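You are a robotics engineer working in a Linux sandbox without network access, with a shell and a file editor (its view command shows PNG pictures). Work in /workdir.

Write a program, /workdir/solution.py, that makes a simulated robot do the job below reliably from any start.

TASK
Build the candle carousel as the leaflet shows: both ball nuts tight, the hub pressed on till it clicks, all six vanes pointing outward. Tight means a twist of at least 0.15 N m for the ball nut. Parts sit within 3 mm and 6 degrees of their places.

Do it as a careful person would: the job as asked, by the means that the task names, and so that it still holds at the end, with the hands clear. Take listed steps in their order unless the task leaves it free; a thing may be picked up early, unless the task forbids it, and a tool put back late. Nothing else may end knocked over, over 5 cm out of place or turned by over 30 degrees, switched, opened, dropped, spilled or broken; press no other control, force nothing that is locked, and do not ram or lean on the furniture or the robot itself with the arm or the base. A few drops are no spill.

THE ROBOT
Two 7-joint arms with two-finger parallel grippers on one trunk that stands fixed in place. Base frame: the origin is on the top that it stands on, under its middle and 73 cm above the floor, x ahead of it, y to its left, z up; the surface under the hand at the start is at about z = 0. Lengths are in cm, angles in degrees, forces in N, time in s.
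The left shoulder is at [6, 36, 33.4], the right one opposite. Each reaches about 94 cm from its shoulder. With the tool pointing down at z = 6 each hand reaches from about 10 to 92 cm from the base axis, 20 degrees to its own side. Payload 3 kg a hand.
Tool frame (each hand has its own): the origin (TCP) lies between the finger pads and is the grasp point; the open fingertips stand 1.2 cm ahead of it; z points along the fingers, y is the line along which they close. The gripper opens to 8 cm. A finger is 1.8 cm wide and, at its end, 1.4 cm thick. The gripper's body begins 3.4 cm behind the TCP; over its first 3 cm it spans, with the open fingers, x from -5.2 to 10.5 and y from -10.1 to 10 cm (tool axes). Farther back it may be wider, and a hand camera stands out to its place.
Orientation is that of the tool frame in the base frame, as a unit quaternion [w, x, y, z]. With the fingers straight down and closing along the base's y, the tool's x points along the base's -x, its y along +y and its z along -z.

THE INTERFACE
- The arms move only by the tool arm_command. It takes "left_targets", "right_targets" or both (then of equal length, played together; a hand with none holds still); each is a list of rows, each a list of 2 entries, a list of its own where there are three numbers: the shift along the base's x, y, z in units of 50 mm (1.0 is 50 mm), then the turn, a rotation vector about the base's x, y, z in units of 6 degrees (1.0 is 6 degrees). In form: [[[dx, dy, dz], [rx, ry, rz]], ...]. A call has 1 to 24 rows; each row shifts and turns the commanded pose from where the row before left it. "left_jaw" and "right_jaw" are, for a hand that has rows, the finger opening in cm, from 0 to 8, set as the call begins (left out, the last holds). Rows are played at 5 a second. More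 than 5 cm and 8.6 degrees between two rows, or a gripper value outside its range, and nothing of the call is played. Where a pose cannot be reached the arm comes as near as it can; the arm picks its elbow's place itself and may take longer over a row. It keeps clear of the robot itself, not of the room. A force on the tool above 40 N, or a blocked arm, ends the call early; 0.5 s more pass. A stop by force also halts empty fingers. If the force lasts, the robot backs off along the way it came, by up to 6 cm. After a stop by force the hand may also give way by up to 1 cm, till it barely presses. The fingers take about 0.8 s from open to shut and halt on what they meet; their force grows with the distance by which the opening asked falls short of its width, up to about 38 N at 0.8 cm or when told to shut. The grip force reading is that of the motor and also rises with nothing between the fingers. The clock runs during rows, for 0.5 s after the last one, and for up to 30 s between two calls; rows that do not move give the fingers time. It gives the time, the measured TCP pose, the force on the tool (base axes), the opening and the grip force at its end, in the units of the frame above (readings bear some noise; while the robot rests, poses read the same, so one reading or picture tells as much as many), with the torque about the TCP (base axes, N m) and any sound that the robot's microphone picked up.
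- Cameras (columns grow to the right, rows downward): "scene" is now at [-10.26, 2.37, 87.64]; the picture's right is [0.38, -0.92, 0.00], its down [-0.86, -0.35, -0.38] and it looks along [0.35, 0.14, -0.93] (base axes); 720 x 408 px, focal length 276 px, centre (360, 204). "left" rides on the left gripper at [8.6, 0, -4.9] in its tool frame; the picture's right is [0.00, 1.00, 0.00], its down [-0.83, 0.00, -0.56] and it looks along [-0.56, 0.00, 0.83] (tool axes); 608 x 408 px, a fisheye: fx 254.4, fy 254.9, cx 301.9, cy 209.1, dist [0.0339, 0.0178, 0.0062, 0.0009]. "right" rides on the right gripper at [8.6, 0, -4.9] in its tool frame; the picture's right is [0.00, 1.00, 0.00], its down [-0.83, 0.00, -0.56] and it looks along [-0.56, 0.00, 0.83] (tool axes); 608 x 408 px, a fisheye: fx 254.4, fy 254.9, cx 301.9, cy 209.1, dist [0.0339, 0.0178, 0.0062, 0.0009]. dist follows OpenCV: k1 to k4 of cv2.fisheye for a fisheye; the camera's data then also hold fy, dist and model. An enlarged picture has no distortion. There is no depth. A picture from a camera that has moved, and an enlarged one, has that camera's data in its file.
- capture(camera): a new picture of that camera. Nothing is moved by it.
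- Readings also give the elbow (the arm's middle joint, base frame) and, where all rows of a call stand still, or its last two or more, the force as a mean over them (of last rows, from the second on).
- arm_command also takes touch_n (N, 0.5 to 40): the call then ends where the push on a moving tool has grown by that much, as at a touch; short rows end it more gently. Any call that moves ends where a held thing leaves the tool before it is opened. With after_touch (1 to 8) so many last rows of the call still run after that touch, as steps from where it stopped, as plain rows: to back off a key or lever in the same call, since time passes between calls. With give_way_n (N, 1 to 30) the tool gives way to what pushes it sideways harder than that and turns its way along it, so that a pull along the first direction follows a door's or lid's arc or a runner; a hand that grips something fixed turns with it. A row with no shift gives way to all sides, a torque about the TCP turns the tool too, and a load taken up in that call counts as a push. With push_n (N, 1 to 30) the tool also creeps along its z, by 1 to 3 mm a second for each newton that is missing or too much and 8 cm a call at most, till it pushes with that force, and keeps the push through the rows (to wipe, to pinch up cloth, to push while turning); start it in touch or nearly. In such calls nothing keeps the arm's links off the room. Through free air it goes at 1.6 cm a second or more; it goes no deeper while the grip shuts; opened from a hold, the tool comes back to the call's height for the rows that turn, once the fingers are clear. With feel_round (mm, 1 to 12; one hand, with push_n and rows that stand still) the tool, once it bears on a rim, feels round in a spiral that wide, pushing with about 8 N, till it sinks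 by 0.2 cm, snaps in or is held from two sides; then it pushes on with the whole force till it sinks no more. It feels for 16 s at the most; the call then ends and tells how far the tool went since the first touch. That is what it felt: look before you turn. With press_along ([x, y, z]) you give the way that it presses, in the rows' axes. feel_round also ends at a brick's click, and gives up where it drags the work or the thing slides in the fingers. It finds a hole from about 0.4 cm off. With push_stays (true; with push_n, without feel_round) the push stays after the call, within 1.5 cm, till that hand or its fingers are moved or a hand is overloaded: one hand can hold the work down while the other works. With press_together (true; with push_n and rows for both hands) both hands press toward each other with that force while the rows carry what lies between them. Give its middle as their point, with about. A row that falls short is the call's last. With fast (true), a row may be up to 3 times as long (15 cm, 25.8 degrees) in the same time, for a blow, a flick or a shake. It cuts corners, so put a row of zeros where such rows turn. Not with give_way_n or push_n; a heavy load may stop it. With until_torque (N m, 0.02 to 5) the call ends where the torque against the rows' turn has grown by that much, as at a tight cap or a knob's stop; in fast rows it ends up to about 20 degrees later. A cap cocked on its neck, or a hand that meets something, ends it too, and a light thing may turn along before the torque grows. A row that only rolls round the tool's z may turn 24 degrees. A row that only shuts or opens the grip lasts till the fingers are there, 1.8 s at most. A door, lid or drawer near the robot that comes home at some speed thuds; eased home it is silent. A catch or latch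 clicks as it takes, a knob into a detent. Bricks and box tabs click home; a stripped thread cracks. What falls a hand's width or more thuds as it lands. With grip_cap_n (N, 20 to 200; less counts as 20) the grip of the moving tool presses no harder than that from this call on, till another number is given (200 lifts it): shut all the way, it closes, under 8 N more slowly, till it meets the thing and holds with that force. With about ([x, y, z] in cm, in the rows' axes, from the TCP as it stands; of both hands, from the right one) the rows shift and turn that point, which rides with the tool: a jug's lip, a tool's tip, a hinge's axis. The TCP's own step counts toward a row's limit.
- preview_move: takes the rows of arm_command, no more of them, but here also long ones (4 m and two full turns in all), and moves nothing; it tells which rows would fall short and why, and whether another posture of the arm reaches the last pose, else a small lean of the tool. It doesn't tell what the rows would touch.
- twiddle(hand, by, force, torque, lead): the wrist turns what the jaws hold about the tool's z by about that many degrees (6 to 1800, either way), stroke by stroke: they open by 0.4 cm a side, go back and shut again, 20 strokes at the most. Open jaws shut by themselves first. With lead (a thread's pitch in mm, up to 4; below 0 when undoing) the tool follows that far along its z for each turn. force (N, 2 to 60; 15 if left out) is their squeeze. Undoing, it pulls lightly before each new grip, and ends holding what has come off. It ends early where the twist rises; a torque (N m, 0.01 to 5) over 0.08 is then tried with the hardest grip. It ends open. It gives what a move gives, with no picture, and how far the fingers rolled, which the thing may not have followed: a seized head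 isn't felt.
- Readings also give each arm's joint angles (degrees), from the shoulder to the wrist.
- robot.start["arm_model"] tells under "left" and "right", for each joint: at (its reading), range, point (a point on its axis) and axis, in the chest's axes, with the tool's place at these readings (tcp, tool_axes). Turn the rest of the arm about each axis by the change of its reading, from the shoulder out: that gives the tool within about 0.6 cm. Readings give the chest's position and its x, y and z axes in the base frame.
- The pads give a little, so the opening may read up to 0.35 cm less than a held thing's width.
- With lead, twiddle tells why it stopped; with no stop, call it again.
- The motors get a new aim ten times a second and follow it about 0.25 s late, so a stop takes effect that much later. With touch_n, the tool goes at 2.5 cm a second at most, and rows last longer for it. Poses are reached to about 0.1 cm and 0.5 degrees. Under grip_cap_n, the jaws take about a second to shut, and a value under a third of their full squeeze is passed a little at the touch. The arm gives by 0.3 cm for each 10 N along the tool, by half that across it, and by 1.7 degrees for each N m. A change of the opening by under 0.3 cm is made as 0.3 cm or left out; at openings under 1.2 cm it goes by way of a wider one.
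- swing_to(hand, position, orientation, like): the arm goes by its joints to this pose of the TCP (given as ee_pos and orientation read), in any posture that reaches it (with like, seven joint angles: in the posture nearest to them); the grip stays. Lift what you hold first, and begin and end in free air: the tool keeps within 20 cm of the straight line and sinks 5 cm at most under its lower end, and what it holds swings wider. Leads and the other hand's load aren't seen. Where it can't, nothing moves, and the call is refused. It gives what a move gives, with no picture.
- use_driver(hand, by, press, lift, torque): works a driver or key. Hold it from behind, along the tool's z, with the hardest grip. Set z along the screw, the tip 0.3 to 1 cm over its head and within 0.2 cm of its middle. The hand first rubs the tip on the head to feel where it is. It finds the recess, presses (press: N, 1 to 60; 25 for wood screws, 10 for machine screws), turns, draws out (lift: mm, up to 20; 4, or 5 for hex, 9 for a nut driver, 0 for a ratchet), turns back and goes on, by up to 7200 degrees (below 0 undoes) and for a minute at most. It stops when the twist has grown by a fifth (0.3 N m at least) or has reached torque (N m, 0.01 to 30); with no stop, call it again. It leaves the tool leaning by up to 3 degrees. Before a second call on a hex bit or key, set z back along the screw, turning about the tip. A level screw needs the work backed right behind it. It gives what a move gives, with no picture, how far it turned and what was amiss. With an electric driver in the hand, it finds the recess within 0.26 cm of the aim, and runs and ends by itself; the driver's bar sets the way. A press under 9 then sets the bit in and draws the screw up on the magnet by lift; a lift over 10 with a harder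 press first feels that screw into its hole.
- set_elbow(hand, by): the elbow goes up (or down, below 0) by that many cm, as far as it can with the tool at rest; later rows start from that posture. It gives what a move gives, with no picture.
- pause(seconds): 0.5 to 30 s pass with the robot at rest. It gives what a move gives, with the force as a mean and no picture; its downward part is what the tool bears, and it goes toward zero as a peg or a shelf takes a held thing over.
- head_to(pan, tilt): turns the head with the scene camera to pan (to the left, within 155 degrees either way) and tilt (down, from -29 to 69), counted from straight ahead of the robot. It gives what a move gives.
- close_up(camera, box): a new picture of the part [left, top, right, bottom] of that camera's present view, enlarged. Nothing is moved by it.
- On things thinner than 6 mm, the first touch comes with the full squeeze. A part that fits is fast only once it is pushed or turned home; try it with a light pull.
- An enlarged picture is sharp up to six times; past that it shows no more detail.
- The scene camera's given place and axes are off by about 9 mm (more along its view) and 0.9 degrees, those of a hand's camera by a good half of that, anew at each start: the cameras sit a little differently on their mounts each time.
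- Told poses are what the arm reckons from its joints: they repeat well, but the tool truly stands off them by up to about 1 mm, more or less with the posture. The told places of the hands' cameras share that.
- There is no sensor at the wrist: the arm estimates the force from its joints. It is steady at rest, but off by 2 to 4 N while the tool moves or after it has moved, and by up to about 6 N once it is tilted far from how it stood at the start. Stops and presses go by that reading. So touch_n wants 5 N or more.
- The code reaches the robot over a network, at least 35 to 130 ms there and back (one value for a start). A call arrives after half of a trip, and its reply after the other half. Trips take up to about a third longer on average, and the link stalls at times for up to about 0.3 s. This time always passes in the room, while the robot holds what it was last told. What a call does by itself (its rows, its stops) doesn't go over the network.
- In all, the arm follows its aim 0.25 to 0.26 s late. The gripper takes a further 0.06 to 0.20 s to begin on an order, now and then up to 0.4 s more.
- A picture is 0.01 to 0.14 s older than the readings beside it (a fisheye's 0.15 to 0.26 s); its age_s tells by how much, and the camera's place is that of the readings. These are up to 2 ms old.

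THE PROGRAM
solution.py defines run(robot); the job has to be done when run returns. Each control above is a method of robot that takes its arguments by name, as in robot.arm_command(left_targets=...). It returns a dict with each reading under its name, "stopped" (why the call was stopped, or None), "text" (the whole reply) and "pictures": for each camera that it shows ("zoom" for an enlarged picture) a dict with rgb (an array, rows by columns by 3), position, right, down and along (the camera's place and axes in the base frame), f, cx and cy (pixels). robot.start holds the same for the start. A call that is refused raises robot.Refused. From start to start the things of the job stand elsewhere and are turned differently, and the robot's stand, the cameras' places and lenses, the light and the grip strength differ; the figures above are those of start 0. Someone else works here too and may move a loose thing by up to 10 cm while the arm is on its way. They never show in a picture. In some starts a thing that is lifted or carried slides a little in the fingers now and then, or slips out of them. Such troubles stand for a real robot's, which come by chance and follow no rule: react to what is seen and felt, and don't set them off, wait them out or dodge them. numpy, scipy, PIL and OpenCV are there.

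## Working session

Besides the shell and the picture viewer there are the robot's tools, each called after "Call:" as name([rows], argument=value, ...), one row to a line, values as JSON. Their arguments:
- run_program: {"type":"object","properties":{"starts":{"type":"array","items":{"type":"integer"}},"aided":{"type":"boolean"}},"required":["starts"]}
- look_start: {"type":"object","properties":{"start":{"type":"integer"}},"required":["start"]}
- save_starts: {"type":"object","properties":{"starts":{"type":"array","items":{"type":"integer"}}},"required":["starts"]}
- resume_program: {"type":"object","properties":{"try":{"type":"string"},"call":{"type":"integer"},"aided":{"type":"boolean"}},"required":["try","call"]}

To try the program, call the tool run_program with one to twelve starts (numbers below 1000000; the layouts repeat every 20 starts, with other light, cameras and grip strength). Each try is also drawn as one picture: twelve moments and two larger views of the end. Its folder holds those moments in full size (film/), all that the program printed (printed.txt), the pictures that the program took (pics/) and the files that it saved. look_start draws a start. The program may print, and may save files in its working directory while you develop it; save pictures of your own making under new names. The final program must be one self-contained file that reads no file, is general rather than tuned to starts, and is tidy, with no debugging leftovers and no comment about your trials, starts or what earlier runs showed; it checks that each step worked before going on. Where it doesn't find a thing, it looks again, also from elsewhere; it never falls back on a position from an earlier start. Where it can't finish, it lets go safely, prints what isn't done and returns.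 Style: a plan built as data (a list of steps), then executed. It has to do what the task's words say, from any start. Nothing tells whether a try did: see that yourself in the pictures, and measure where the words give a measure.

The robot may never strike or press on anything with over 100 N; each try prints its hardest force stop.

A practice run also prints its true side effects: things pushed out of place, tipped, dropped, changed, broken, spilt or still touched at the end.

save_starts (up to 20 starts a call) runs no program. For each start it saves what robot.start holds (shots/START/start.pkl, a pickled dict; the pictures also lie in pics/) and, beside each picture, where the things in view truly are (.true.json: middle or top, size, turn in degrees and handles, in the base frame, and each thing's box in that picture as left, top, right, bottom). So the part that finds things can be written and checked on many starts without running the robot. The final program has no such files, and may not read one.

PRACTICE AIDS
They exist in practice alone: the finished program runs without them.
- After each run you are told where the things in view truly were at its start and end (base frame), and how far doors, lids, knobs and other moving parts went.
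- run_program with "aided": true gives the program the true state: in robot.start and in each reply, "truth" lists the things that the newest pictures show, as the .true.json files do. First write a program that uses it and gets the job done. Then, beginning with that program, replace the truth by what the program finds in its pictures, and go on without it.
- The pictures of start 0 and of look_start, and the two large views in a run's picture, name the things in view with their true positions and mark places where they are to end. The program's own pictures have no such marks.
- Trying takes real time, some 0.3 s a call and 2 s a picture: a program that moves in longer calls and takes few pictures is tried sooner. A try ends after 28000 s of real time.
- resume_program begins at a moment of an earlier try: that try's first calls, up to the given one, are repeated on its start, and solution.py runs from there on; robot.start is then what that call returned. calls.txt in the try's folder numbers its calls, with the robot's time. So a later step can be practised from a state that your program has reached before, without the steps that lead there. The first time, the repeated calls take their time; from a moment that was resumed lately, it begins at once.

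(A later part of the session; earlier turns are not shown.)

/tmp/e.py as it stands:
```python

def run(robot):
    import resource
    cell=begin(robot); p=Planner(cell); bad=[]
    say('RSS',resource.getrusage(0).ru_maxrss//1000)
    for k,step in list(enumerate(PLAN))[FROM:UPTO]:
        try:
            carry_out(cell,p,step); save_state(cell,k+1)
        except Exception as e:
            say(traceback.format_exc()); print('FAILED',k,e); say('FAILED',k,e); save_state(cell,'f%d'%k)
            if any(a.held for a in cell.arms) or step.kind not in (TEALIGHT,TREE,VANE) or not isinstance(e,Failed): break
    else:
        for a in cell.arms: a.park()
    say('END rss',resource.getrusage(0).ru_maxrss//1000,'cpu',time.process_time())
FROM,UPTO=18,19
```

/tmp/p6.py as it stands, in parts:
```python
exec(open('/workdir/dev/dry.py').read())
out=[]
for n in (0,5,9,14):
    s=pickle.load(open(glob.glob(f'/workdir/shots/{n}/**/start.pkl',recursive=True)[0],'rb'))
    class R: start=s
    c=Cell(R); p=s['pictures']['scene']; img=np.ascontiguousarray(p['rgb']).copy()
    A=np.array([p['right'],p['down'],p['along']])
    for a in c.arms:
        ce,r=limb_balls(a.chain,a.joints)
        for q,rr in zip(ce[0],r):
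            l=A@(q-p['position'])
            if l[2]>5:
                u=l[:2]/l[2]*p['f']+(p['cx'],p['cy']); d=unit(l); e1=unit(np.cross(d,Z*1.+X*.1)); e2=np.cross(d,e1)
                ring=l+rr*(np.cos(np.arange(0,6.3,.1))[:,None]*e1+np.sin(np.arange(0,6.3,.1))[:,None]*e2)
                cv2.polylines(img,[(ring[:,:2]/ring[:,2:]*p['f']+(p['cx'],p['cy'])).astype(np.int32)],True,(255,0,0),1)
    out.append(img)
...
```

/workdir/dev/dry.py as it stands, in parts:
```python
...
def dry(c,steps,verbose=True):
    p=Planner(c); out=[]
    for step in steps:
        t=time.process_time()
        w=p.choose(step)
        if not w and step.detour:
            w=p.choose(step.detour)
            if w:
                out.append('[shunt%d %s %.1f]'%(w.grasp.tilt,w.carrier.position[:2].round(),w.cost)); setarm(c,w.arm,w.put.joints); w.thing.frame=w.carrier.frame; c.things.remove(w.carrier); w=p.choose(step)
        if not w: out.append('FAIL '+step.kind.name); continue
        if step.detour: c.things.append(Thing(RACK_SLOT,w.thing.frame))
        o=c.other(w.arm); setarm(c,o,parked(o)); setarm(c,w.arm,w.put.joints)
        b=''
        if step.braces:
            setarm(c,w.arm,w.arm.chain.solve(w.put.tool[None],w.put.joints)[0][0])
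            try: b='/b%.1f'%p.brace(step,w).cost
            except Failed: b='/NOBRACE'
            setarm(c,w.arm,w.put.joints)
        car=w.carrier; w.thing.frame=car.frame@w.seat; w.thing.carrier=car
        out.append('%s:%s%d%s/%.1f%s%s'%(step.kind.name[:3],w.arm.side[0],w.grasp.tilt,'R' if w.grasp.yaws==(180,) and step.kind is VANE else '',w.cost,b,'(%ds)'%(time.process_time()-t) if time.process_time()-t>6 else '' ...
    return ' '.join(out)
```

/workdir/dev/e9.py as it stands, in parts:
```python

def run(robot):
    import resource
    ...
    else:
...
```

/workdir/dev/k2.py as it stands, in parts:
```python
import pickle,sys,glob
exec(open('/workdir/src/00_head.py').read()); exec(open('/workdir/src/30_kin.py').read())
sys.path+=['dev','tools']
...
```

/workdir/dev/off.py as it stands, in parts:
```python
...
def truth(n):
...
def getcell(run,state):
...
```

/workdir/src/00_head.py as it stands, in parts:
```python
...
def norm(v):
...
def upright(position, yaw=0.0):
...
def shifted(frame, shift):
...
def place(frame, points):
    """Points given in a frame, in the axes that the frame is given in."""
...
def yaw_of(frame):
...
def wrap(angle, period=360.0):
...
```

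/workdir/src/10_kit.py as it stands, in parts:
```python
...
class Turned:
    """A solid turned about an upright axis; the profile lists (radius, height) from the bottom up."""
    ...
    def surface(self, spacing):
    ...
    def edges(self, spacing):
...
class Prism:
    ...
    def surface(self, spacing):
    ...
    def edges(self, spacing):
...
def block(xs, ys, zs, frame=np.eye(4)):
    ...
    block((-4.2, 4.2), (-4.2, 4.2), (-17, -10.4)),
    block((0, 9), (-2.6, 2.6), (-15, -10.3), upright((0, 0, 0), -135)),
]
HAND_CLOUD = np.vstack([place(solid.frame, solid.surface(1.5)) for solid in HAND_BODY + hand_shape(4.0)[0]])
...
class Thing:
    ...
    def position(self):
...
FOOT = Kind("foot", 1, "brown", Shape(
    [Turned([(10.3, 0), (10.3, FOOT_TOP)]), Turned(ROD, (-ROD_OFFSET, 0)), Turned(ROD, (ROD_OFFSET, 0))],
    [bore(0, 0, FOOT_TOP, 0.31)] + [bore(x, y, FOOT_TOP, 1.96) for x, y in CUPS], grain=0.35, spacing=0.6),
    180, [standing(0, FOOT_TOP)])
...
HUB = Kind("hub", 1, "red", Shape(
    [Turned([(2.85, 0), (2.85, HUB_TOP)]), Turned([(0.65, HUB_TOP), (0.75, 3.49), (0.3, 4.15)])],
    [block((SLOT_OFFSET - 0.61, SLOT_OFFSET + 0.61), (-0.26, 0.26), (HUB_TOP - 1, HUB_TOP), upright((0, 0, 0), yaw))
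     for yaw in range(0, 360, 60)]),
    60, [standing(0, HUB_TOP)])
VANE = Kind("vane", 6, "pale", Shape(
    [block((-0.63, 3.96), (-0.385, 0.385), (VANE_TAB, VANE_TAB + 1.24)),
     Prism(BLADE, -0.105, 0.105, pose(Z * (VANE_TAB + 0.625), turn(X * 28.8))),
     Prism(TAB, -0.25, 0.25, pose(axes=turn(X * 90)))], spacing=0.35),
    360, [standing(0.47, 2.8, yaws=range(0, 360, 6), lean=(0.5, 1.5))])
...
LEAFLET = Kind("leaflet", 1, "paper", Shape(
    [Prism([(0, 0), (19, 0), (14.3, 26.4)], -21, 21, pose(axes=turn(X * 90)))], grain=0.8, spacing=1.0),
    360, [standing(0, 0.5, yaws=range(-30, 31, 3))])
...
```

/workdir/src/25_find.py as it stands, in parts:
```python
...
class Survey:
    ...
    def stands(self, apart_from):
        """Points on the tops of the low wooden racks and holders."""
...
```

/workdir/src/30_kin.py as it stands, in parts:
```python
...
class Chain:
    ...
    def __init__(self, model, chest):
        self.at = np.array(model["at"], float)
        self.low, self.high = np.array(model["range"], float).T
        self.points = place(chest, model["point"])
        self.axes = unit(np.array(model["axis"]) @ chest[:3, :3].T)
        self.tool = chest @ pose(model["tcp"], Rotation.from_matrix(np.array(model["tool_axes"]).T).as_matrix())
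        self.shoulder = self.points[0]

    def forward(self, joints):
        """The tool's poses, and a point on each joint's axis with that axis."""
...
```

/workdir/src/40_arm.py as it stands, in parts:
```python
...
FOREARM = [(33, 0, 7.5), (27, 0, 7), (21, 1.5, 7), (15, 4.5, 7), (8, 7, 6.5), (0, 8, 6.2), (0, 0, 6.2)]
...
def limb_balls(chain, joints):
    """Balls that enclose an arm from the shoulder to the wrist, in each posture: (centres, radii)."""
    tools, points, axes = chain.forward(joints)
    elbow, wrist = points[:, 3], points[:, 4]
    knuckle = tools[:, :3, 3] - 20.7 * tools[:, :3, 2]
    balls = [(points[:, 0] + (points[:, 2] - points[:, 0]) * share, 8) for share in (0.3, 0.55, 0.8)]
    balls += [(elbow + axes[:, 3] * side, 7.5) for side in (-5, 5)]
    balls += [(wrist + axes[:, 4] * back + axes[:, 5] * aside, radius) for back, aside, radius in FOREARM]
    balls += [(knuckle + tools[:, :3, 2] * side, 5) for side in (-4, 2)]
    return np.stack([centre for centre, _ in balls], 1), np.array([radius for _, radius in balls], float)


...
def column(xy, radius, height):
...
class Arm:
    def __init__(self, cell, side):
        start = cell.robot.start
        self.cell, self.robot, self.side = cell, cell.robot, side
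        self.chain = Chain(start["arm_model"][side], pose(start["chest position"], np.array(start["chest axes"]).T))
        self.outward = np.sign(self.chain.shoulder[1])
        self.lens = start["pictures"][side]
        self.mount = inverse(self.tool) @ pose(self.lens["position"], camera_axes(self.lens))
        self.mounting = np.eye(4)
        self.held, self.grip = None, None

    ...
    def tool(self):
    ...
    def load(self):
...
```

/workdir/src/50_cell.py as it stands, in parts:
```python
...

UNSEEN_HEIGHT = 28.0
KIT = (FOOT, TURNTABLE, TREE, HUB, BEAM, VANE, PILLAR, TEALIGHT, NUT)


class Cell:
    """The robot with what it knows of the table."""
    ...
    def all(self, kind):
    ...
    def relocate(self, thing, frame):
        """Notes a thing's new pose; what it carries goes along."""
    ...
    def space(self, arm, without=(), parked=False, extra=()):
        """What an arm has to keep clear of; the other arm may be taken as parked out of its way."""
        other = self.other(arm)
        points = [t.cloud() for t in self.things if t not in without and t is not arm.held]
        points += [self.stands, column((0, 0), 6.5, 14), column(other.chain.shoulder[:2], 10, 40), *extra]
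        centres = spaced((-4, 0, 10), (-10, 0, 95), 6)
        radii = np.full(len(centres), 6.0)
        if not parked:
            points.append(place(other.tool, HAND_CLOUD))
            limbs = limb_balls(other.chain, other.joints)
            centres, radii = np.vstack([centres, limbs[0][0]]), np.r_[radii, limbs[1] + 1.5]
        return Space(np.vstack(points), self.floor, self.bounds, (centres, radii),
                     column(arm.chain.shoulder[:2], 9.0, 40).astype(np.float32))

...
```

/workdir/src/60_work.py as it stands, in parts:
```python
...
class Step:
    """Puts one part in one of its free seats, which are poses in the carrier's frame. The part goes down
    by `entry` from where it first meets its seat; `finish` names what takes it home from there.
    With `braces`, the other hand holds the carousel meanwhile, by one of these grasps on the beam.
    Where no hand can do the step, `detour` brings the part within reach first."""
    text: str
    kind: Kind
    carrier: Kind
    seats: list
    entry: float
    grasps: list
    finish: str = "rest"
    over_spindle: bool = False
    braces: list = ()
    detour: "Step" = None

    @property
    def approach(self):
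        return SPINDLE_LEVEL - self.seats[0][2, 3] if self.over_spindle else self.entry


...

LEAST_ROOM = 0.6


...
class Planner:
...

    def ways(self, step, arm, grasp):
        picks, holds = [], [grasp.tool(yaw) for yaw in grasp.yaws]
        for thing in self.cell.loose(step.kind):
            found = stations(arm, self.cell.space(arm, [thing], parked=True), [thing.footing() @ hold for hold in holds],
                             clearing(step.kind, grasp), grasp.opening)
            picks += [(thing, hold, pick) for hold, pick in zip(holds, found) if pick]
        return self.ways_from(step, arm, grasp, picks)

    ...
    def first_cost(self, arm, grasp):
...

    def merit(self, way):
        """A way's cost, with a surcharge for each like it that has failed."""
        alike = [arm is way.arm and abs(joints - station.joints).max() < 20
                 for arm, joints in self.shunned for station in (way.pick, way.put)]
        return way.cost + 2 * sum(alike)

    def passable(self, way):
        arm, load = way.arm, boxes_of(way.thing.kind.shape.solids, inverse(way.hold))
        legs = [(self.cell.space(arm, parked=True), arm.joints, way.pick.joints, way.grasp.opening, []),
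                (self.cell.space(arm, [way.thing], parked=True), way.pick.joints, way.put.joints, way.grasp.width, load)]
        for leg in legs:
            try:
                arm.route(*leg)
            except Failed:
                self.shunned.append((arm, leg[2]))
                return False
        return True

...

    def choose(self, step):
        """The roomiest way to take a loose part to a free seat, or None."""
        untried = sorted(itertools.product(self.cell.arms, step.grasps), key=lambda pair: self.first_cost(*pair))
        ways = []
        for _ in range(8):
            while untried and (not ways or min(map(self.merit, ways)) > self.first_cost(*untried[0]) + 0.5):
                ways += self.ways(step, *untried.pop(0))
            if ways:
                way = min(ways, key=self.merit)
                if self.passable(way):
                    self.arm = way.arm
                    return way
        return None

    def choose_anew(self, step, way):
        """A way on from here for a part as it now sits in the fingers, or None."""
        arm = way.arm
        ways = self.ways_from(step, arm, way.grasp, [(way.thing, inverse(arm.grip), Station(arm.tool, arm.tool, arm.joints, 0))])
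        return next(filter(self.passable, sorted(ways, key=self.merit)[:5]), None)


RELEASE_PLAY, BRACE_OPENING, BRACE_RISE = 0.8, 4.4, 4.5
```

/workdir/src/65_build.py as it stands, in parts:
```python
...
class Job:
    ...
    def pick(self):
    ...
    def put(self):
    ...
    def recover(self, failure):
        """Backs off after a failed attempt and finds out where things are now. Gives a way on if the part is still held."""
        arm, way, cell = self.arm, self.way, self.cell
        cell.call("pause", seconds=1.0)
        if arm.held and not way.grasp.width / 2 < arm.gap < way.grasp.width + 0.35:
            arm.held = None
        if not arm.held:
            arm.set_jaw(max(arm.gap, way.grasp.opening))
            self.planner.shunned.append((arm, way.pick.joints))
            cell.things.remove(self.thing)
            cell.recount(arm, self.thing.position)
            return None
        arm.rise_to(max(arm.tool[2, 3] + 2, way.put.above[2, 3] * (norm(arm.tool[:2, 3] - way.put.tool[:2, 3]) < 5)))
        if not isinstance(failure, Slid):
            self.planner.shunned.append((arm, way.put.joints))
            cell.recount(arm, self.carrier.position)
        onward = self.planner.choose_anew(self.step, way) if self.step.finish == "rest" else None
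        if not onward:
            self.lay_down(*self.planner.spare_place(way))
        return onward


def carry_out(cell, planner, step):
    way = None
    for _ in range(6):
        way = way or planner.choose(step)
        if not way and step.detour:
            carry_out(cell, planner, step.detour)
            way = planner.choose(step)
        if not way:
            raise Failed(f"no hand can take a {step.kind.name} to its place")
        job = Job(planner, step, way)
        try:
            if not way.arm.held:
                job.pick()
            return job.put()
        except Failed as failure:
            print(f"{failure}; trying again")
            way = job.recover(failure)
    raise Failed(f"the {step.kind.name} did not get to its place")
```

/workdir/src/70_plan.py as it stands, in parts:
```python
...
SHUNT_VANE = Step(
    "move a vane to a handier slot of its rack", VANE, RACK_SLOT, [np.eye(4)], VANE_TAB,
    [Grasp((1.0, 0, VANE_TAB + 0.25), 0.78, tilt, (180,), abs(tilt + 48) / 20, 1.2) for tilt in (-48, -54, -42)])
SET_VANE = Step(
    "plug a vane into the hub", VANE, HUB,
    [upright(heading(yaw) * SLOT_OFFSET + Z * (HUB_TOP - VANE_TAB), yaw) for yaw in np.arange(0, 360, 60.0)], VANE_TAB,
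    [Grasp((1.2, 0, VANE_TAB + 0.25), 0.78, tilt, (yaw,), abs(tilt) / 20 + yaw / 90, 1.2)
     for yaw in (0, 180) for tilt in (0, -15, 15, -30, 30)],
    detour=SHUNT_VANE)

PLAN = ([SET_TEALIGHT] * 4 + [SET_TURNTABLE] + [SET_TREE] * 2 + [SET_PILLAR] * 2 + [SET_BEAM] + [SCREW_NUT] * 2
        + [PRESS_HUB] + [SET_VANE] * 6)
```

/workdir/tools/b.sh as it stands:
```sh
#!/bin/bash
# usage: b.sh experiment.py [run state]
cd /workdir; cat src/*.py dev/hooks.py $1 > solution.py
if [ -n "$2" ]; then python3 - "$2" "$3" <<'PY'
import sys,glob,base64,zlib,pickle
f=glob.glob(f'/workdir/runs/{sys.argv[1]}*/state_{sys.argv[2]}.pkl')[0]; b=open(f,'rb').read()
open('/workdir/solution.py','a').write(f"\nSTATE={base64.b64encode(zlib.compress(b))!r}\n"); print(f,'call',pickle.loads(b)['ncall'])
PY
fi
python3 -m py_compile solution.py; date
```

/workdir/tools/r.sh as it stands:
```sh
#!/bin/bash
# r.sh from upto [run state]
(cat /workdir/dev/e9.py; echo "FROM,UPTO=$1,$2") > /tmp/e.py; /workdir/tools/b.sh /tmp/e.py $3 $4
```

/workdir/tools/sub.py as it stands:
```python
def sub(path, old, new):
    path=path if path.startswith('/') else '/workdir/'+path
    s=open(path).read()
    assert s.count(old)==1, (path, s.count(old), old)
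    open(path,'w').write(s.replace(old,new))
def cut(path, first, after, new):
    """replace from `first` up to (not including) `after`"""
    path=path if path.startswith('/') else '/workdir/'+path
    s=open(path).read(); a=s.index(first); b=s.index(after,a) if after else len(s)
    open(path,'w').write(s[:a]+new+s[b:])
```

View /tmp/a.png

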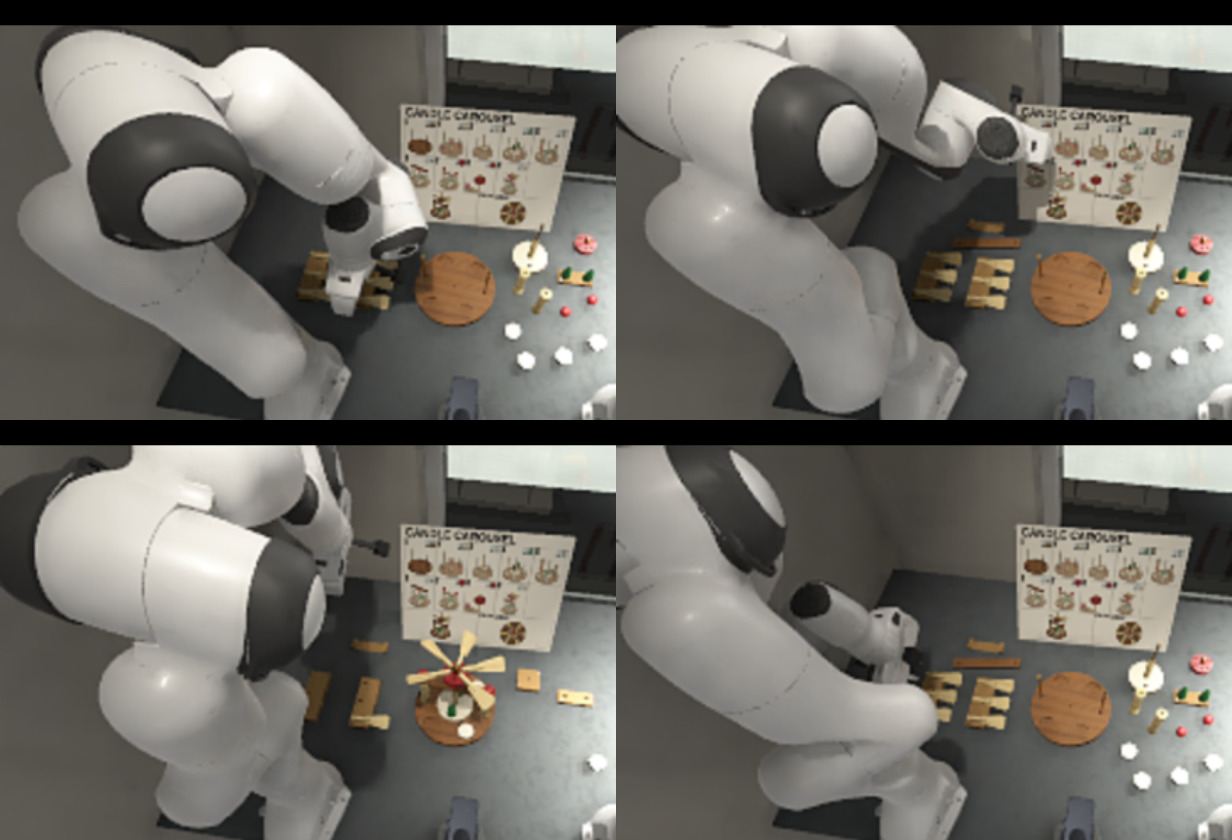

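```bash
cd /workdir && python3 - <<'E'
import sys; sys.path.insert(0,'tools')
from sub import sub,cut
sub('src/40_arm.py','[(wrist + axes[:, 4] * back + axes[:, 5] * aside, radius) for back, aside, radius in FOREARM]',
 '[(wrist + (axes[:, 4] * back - axes[:, 5] * aside) * chain.outward, radius) for back, aside, radius in FOREARM]')
sub('src/30_kin.py','        self.shoulder = self.points[0]\n','        self.shoulder = self.points[0]\n        self.outward = np.sign(self.shoulder[1])\n')
sub('src/40_arm.py','self.outward = np.sign(self.chain.shoulder[1])','self.outward = self.chain.outward')
E
python3 /tmp/p6.py
```

```text
(no output)
```

View /tmp/a.png

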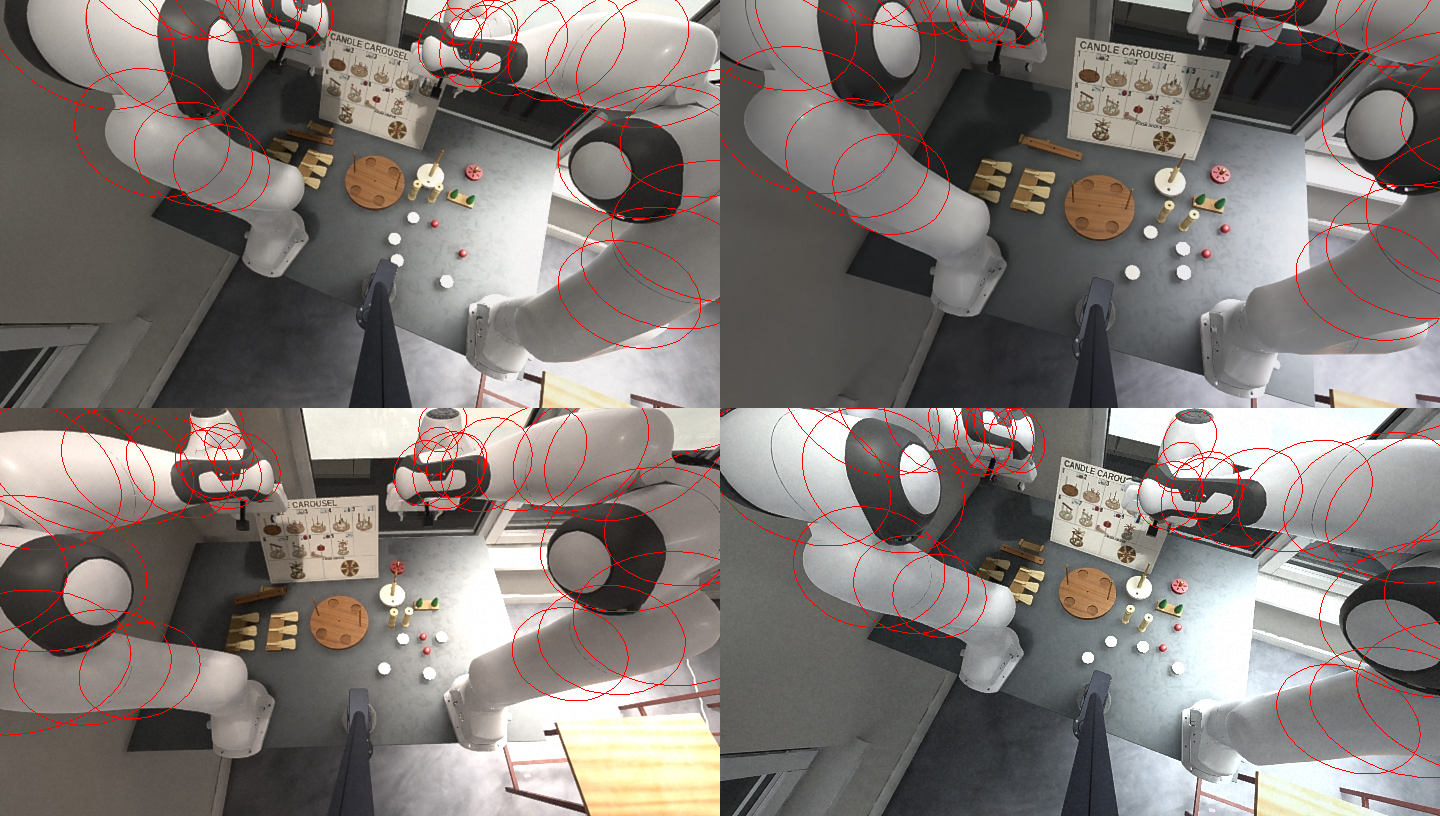

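```bash
cd /workdir && cat > /tmp/p7.py <<'E'
exec(open('/workdir/dev/dry.py').read())
out=[]
for n in (9,14,12):
    s=pickle.load(open(glob.glob(f'/workdir/shots/{n}/**/start.pkl',recursive=True)[0],'rb'))
    class R: start=s
    c=Cell(R); p=s['pictures']['scene']; k=4; img=cv2.resize(np.ascontiguousarray(p['rgb']),None,fx=k,fy=k,interpolation=cv2.INTER_CUBIC)
    A=np.array([p['right'],p['down'],p['along']])
    pr=lambda q:(((q-p['position'])@A.T)[...,:2]/((q-p['position'])@A.T)[...,2:]*p['f']+(p['cx'],p['cy']))*k
    row=[]
    for a in c.arms:
        for ang,col in ((-135,(255,0,0)),(135,(0,255,0))):
            b=block((0, 9), (-2.6, 2.6), (-15, -10.3), upright((0, 0, 0), ang))
            for u in pr(place(a.tool@b.frame,b.edges(.3)[:,:3])): cv2.circle(img,tuple(u.astype(int)),1,col,-1)
        m=pr(place(a.tool,-Z*10)).astype(int); m=np.clip(m,(200,170),(2600,1400)); row.append(img[m[1]-170:m[1]+170,m[0]-200:m[0]+200])
    out.append(np.vstack(row))
cv2.imwrite('/tmp/a.png',np.hstack(out)[...,::-1])
E
python3 /tmp/p7.py
```

```text
(no output)
```

View /tmp/a.png

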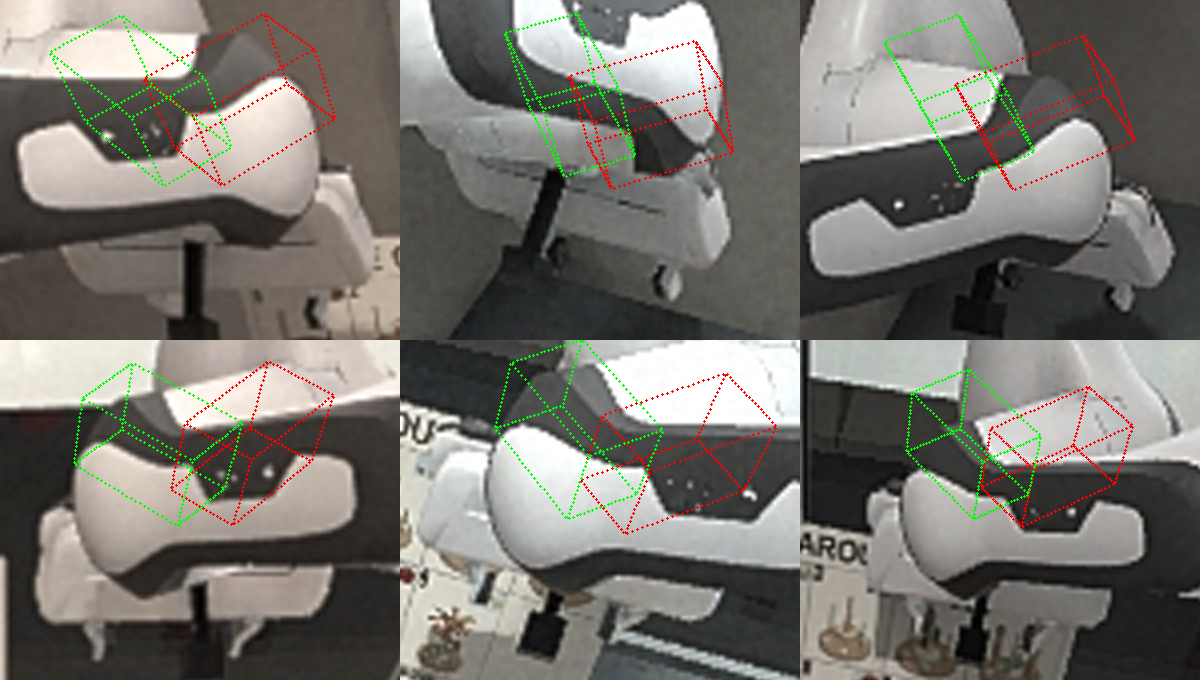

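```bash
cd /workdir && python3 - <<'E'
import sys; sys.path.insert(0,'tools')
from sub import sub,cut
sub('src/10_kit.py',"    block((0, 9), (-2.6, 2.6), (-15, -10.3), upright((0, 0, 0), -135)),\n","    block((-2.7, 2.7), (-9, 9), (-15, -12)),\n")
sub('src/50_cell.py',"column(arm.chain.shoulder[:2], 9.0, 40).astype(np.float32))","(PEDESTAL + arm.chain.shoulder * (X + Y)).astype(np.float32))")
sub('src/50_cell.py',"UNSEEN_HEIGHT = 28.0\n","UNSEEN_HEIGHT = 28.0\nPEDESTAL = Turned([(9.0, 0), (9.0, 11.5), (9.9, 12.5), (9.9, 40)]).surface(1.2)\n")
sub('src/60_work.py','''    def ways(self, step, arm, grasp):
        picks, holds = [], [grasp.tool(yaw) for yaw in grasp.yaws]
        for thing in self.cell.loose(step.kind):
''','''    def ways(self, step, things, arm, grasp):
        picks, holds = [], [grasp.tool(yaw) for yaw in grasp.yaws]
        for thing in things:
''')
cut('src/60_work.py','    def choose(self, step):','    def choose_anew','''    def choose(self, step):
        """The roomiest way to take a loose part to a free seat, or None."""
        loose = self.cell.loose(step.kind)
        cornered = [thing for thing in loose for arm in self.cell.arms
                    if norm((thing.position - arm.chain.shoulder)[:2]) < step.corner]
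        return self.choose_among(step, cornered) or self.choose_among(step, loose)

    def choose_among(self, step, things):
        untried = sorted(itertools.product(self.cell.arms, step.grasps), key=lambda pair: self.first_cost(*pair))
        ways = []
        for _ in range(8):
            while untried and (not ways or min(map(self.merit, ways)) > self.first_cost(*untried[0]) + 0.5):
                ways += self.ways(step, things, *untried.pop(0))
            if ways:
                way = min(ways, key=self.merit)
                if self.passable(way):
                    self.arm = way.arm
                    return way
        return None

''')
sub('src/60_work.py','''    Where no hand can do the step, `detour` brings the part within reach first."""''','''    Parts within `corner` of an arm's base go first, while the carousel still leaves room to get at them.
    Where no hand can do the step, `detour` brings the part within reach first."""''')
sub('src/60_work.py','''    detour: "Step" = None
''','''    corner: float = 0.0
    detour: "Step" = None
''')
sub('src/70_plan.py','''     for yaw in (0, 180) for tilt in (0, -15, 15, -30, 30)],
    detour=SHUNT_VANE)''','''     for yaw, tilts in ((0, (0, -15, 15, -25, -36)), (180, (0, 15, -15, 22))) for tilt in tilts],
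    corner=21, detour=SHUNT_VANE)''')
E
cat > /tmp/p2.py <<'E'
exec(open('/workdir/dev/dry.py').read())
import sys
for i in map(int,sys.argv[1:]):
    t=[t for t in truth(i)['things'] if 'foot' in t['name']][0]; dy=10*(t['centre'][1]>11)
    c=getcell('041',13)
    for v in c.loose(VANE): v.frame=upright((v.position[0],(29.97 if v.position[1]<35 else 43.97)+dy,.47),-90)
    c.stands=c.stands[c.stands[:,1]>20]+Y*dy
    for l in c.all(LEAFLET): l.frame=shifted(l.frame,Y*dy)
    f=c.all(FOOT)[0]; c.relocate(f,upright((*t['centre'][:2],0),yaw_of(f.frame)+wrap(t['yaw']-yaw_of(f.frame),180)))
    h=c.all(HUB)[0]; h.frame=h.frame@upright((0,0,0),i*17)
    print(i,dy,t['centre'][:2],dry(c,[SET_VANE]*6),flush=True)
E
export OMP_NUM_THREADS=1 OPENBLAS_NUM_THREADS=1; (python3 /tmp/p2.py 2 1 4 16 13 0 8 > /tmp/o1 &  python3 /tmp/p2.py 3 5 9 10 19 7 12 > /tmp/o2; wait); cat /tmp/o1 /tmp/o2
```

```text
2 0 [28.0, 7.2] van:l15/3.6 van:l15R/5.6(45s) van:r0/2.0 van:r0/2.2 van:l0/3.3 van:l0/2.9
1 0 [33.8, 7.9] van:l15/3.5 van:r-25/3.9 van:r0/0.3 van:r15/2.3 van:l0/3.3 van:l0/3.2
4 0 [29.2, 5.4] van:l15/3.6 van:l15R/5.2 van:r0/0.8 van:r0/2.0 van:l0/3.3 van:l0/3.3
16 0 [28.7, 6.2] van:l15/3.5 van:l15R/5.3 van:r0/1.1 van:r15/2.5 van:l0/3.3 van:l0/3.1
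13 0 [36.7, 7.6] van:r-36/3.4(6s) van:l15/3.9 van:r0/0.8 van:r15/2.6 van:l0/3.3 van:l0/2.9
0 10 [33.6, 14.2] van:l0/0.5 van:r0/1.7 van:l-15/2.8 van:l15/3.8 van:l-15/4.1 [shunt-54 [30. 40.] 3.0] van:l15/3.8
8 10 [34.4, 18.0] van:l0/0.5 van:r0/1.6 van:l-15/2.9 van:l15/3.8 van:l-15/4.0 [shunt-54 [30. 40.] 3.0] van:l15/4.3
3 0 [31.6, 5.5] van:l15/3.6 van:r-25/3.9 van:r0/0.6 van:r15/2.6 van:l0/3.3 van:l0/2.9
5 0 [29.8, 5.8] van:l15/3.5 van:l15R/5.3 van:r0/1.1 van:r15/2.6 van:l0/3.3 van:l0/2.9
9 0 [33.0, 6.5] van:l15/3.5 van:r-36/3.7(6s) van:r0/0.3 van:r15/2.4 van:l0/3.3 van:l0/3.2
10 0 [30.9, 6.0] van:l15/3.5 van:l15R/5.2 van:r0/1.2 van:r15/2.3 van:l0/3.3 van:l0/3.2
19 0 [36.8, 5.1] van:r-36/3.4 van:l15/3.9 van:r0/0.7 van:r0/1.7 van:l0/3.3 van:l0/3.2
7 10 [29.6, 14.1] van:l0/0.6 van:r0/1.6 van:l-15/3.2 van:l-15/4.0 van:l15/4.1 [shunt-54 [30. 40.] 3.0] van:l15/4.3
12 10 [33.0, 16.7] van:l0/0.5 van:r0/1.6 van:l-15/2.9 van:l15/3.8 van:l-15/4.0 [shunt-54 [30. 40.] 3.0] van:l15/4.4
```

```bash
cd /workdir && python3 - <<'E'
import sys; sys.path.insert(0,'tools')
from sub import sub,cut
cut('src/60_work.py','    def choose(self, step):','    def choose_anew','''    def choose(self, step):
        """The roomiest way to take a loose part to a free seat, or None."""
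        def from_base(thing):
            return min(norm((thing.position - arm.chain.shoulder)[:2]) for arm in self.cell.arms)

        loose = sorted(self.cell.loose(step.kind), key=from_base)
        groups = [[thing] for thing in loose if from_base(thing) < step.corner] + [loose]
        return next(filter(None, (self.choose_among(step, things) for things in groups)), None)

    def choose_among(self, step, things):
        untried = sorted(itertools.product(self.cell.arms, step.grasps), key=lambda pair: self.first_cost(*pair))
        ways = []
        for _ in range(8):
            ways = self.ranked(ways)
            while untried and (not ways or self.merit(ways[0]) > self.first_cost(*untried[0]) + 0.5):
                ways = self.ranked(ways + self.ways(step, things, *untried.pop(0)))
            if ways and self.passable(ways[0]):
                self.arm = ways[0].arm
                return ways[0]
        return None

''')
cut('src/60_work.py','    def merit(self, way):','    def passable','''    def setbacks(self, way):
        """How badly ways like this one have fared in this step."""
        return sum(weight for arm, joints, weight in self.shunned for station in (way.pick, way.put)
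                   if arm is way.arm and abs(joints - station.joints).max() < 20)

    def merit(self, way):
        return way.cost + self.setbacks(way)

    def ranked(self, ways):
        return sorted((way for way in ways if self.setbacks(way) < HOPELESS), key=self.merit)

''')
sub('src/60_work.py','self.shunned.append((arm, leg[2]))','self.shunned.append((arm, leg[2], HOPELESS))')
sub('src/60_work.py','sorted(ways, key=self.merit)[:5]','self.ranked(ways)[:5]')
sub('src/60_work.py','LEAST_ROOM = 0.6\n','LEAST_ROOM, HOPELESS = 0.6, 6\n')
sub('src/65_build.py','shunned.append((arm, way.pick.joints))','shunned.append((arm, way.pick.joints, 2))')
sub('src/65_build.py','shunned.append((arm, way.put.joints))','shunned.append((arm, way.put.joints, 2))')
sub('src/65_build.py','''    way = None
    for _ in range(6):''','''    way, planner.shunned = None, []
    for _ in range(6):''')
E
cat > /tmp/p8.py <<'E'
exec(open('/workdir/dev/dry.py').read())
for r in sys.argv[1:]:
    c=getcell(r,0); t=time.process_time(); print(r,dry(c,PLAN),'cpu %d'%(time.process_time()-t),flush=True)
E
ls runs/*/state_0.pkl | tr '\n' ' '; export OMP_NUM_THREADS=1 OPENBLAS_NUM_THREADS=1; (python3 /tmp/p8.py 015_start3 > /tmp/o1 &  python3 /tmp/p8.py 015_start4 > /tmp/o2; wait); cat /tmp/o1 /tmp/o2
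```

```text
runs/012_start3/state_0.pkl runs/015_start3/state_0.pkl runs/015_start4/state_0.pkl 015_start3 tea:l0/0.3(21s) tea:l0/0.7 tea:l0/0.8 tea:r0/2.5(15s) tur:r0/0.1 tre:r-55/2.3 tre:r-55/3.4 pil:r0/1.0 pil:l0/1.5 bea:l0/1.2 bal:l0/0.2/b0.7 bal:r0/2.2/b1.3 hub:r0/0.2 van:r-25/2.9 van:l15/4.3 van:r0/1.0 van:r0/2.0 van:l0/3.3 van:l0/2.9 cpu 69
015_start4 tea:l0/0.3(21s) tea:l15/1.4(23s) tea:r0/2.2 tea:r-30/2.2 tur:r0/0.1 tre:r-55/1.7 tre:r-55/2.3 pil:r0/1.0 pil:l0/1.7 bea:l0/0.8 bal:l0/0.4/b1.4 bal:r0/0.6/b1.2 hub:r0/0.2 van:r-15/2.8 van:l15/4.5 van:r0/1.0 van:r0/1.9 van:l0/3.3 van:l0/2.9 cpu 77
```

```bash
cd /workdir && tools/r.sh 0 19; df -h /workdir | tail -1; du -sh runs; free -m | head -2
```

```text
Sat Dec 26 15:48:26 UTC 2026
/dev/vda        252G  2.2G   79G   3% /
732M	runs
               total        used        free      shared  buff/cache   available
Mem:            3984         313        3650          13         241        3671
```

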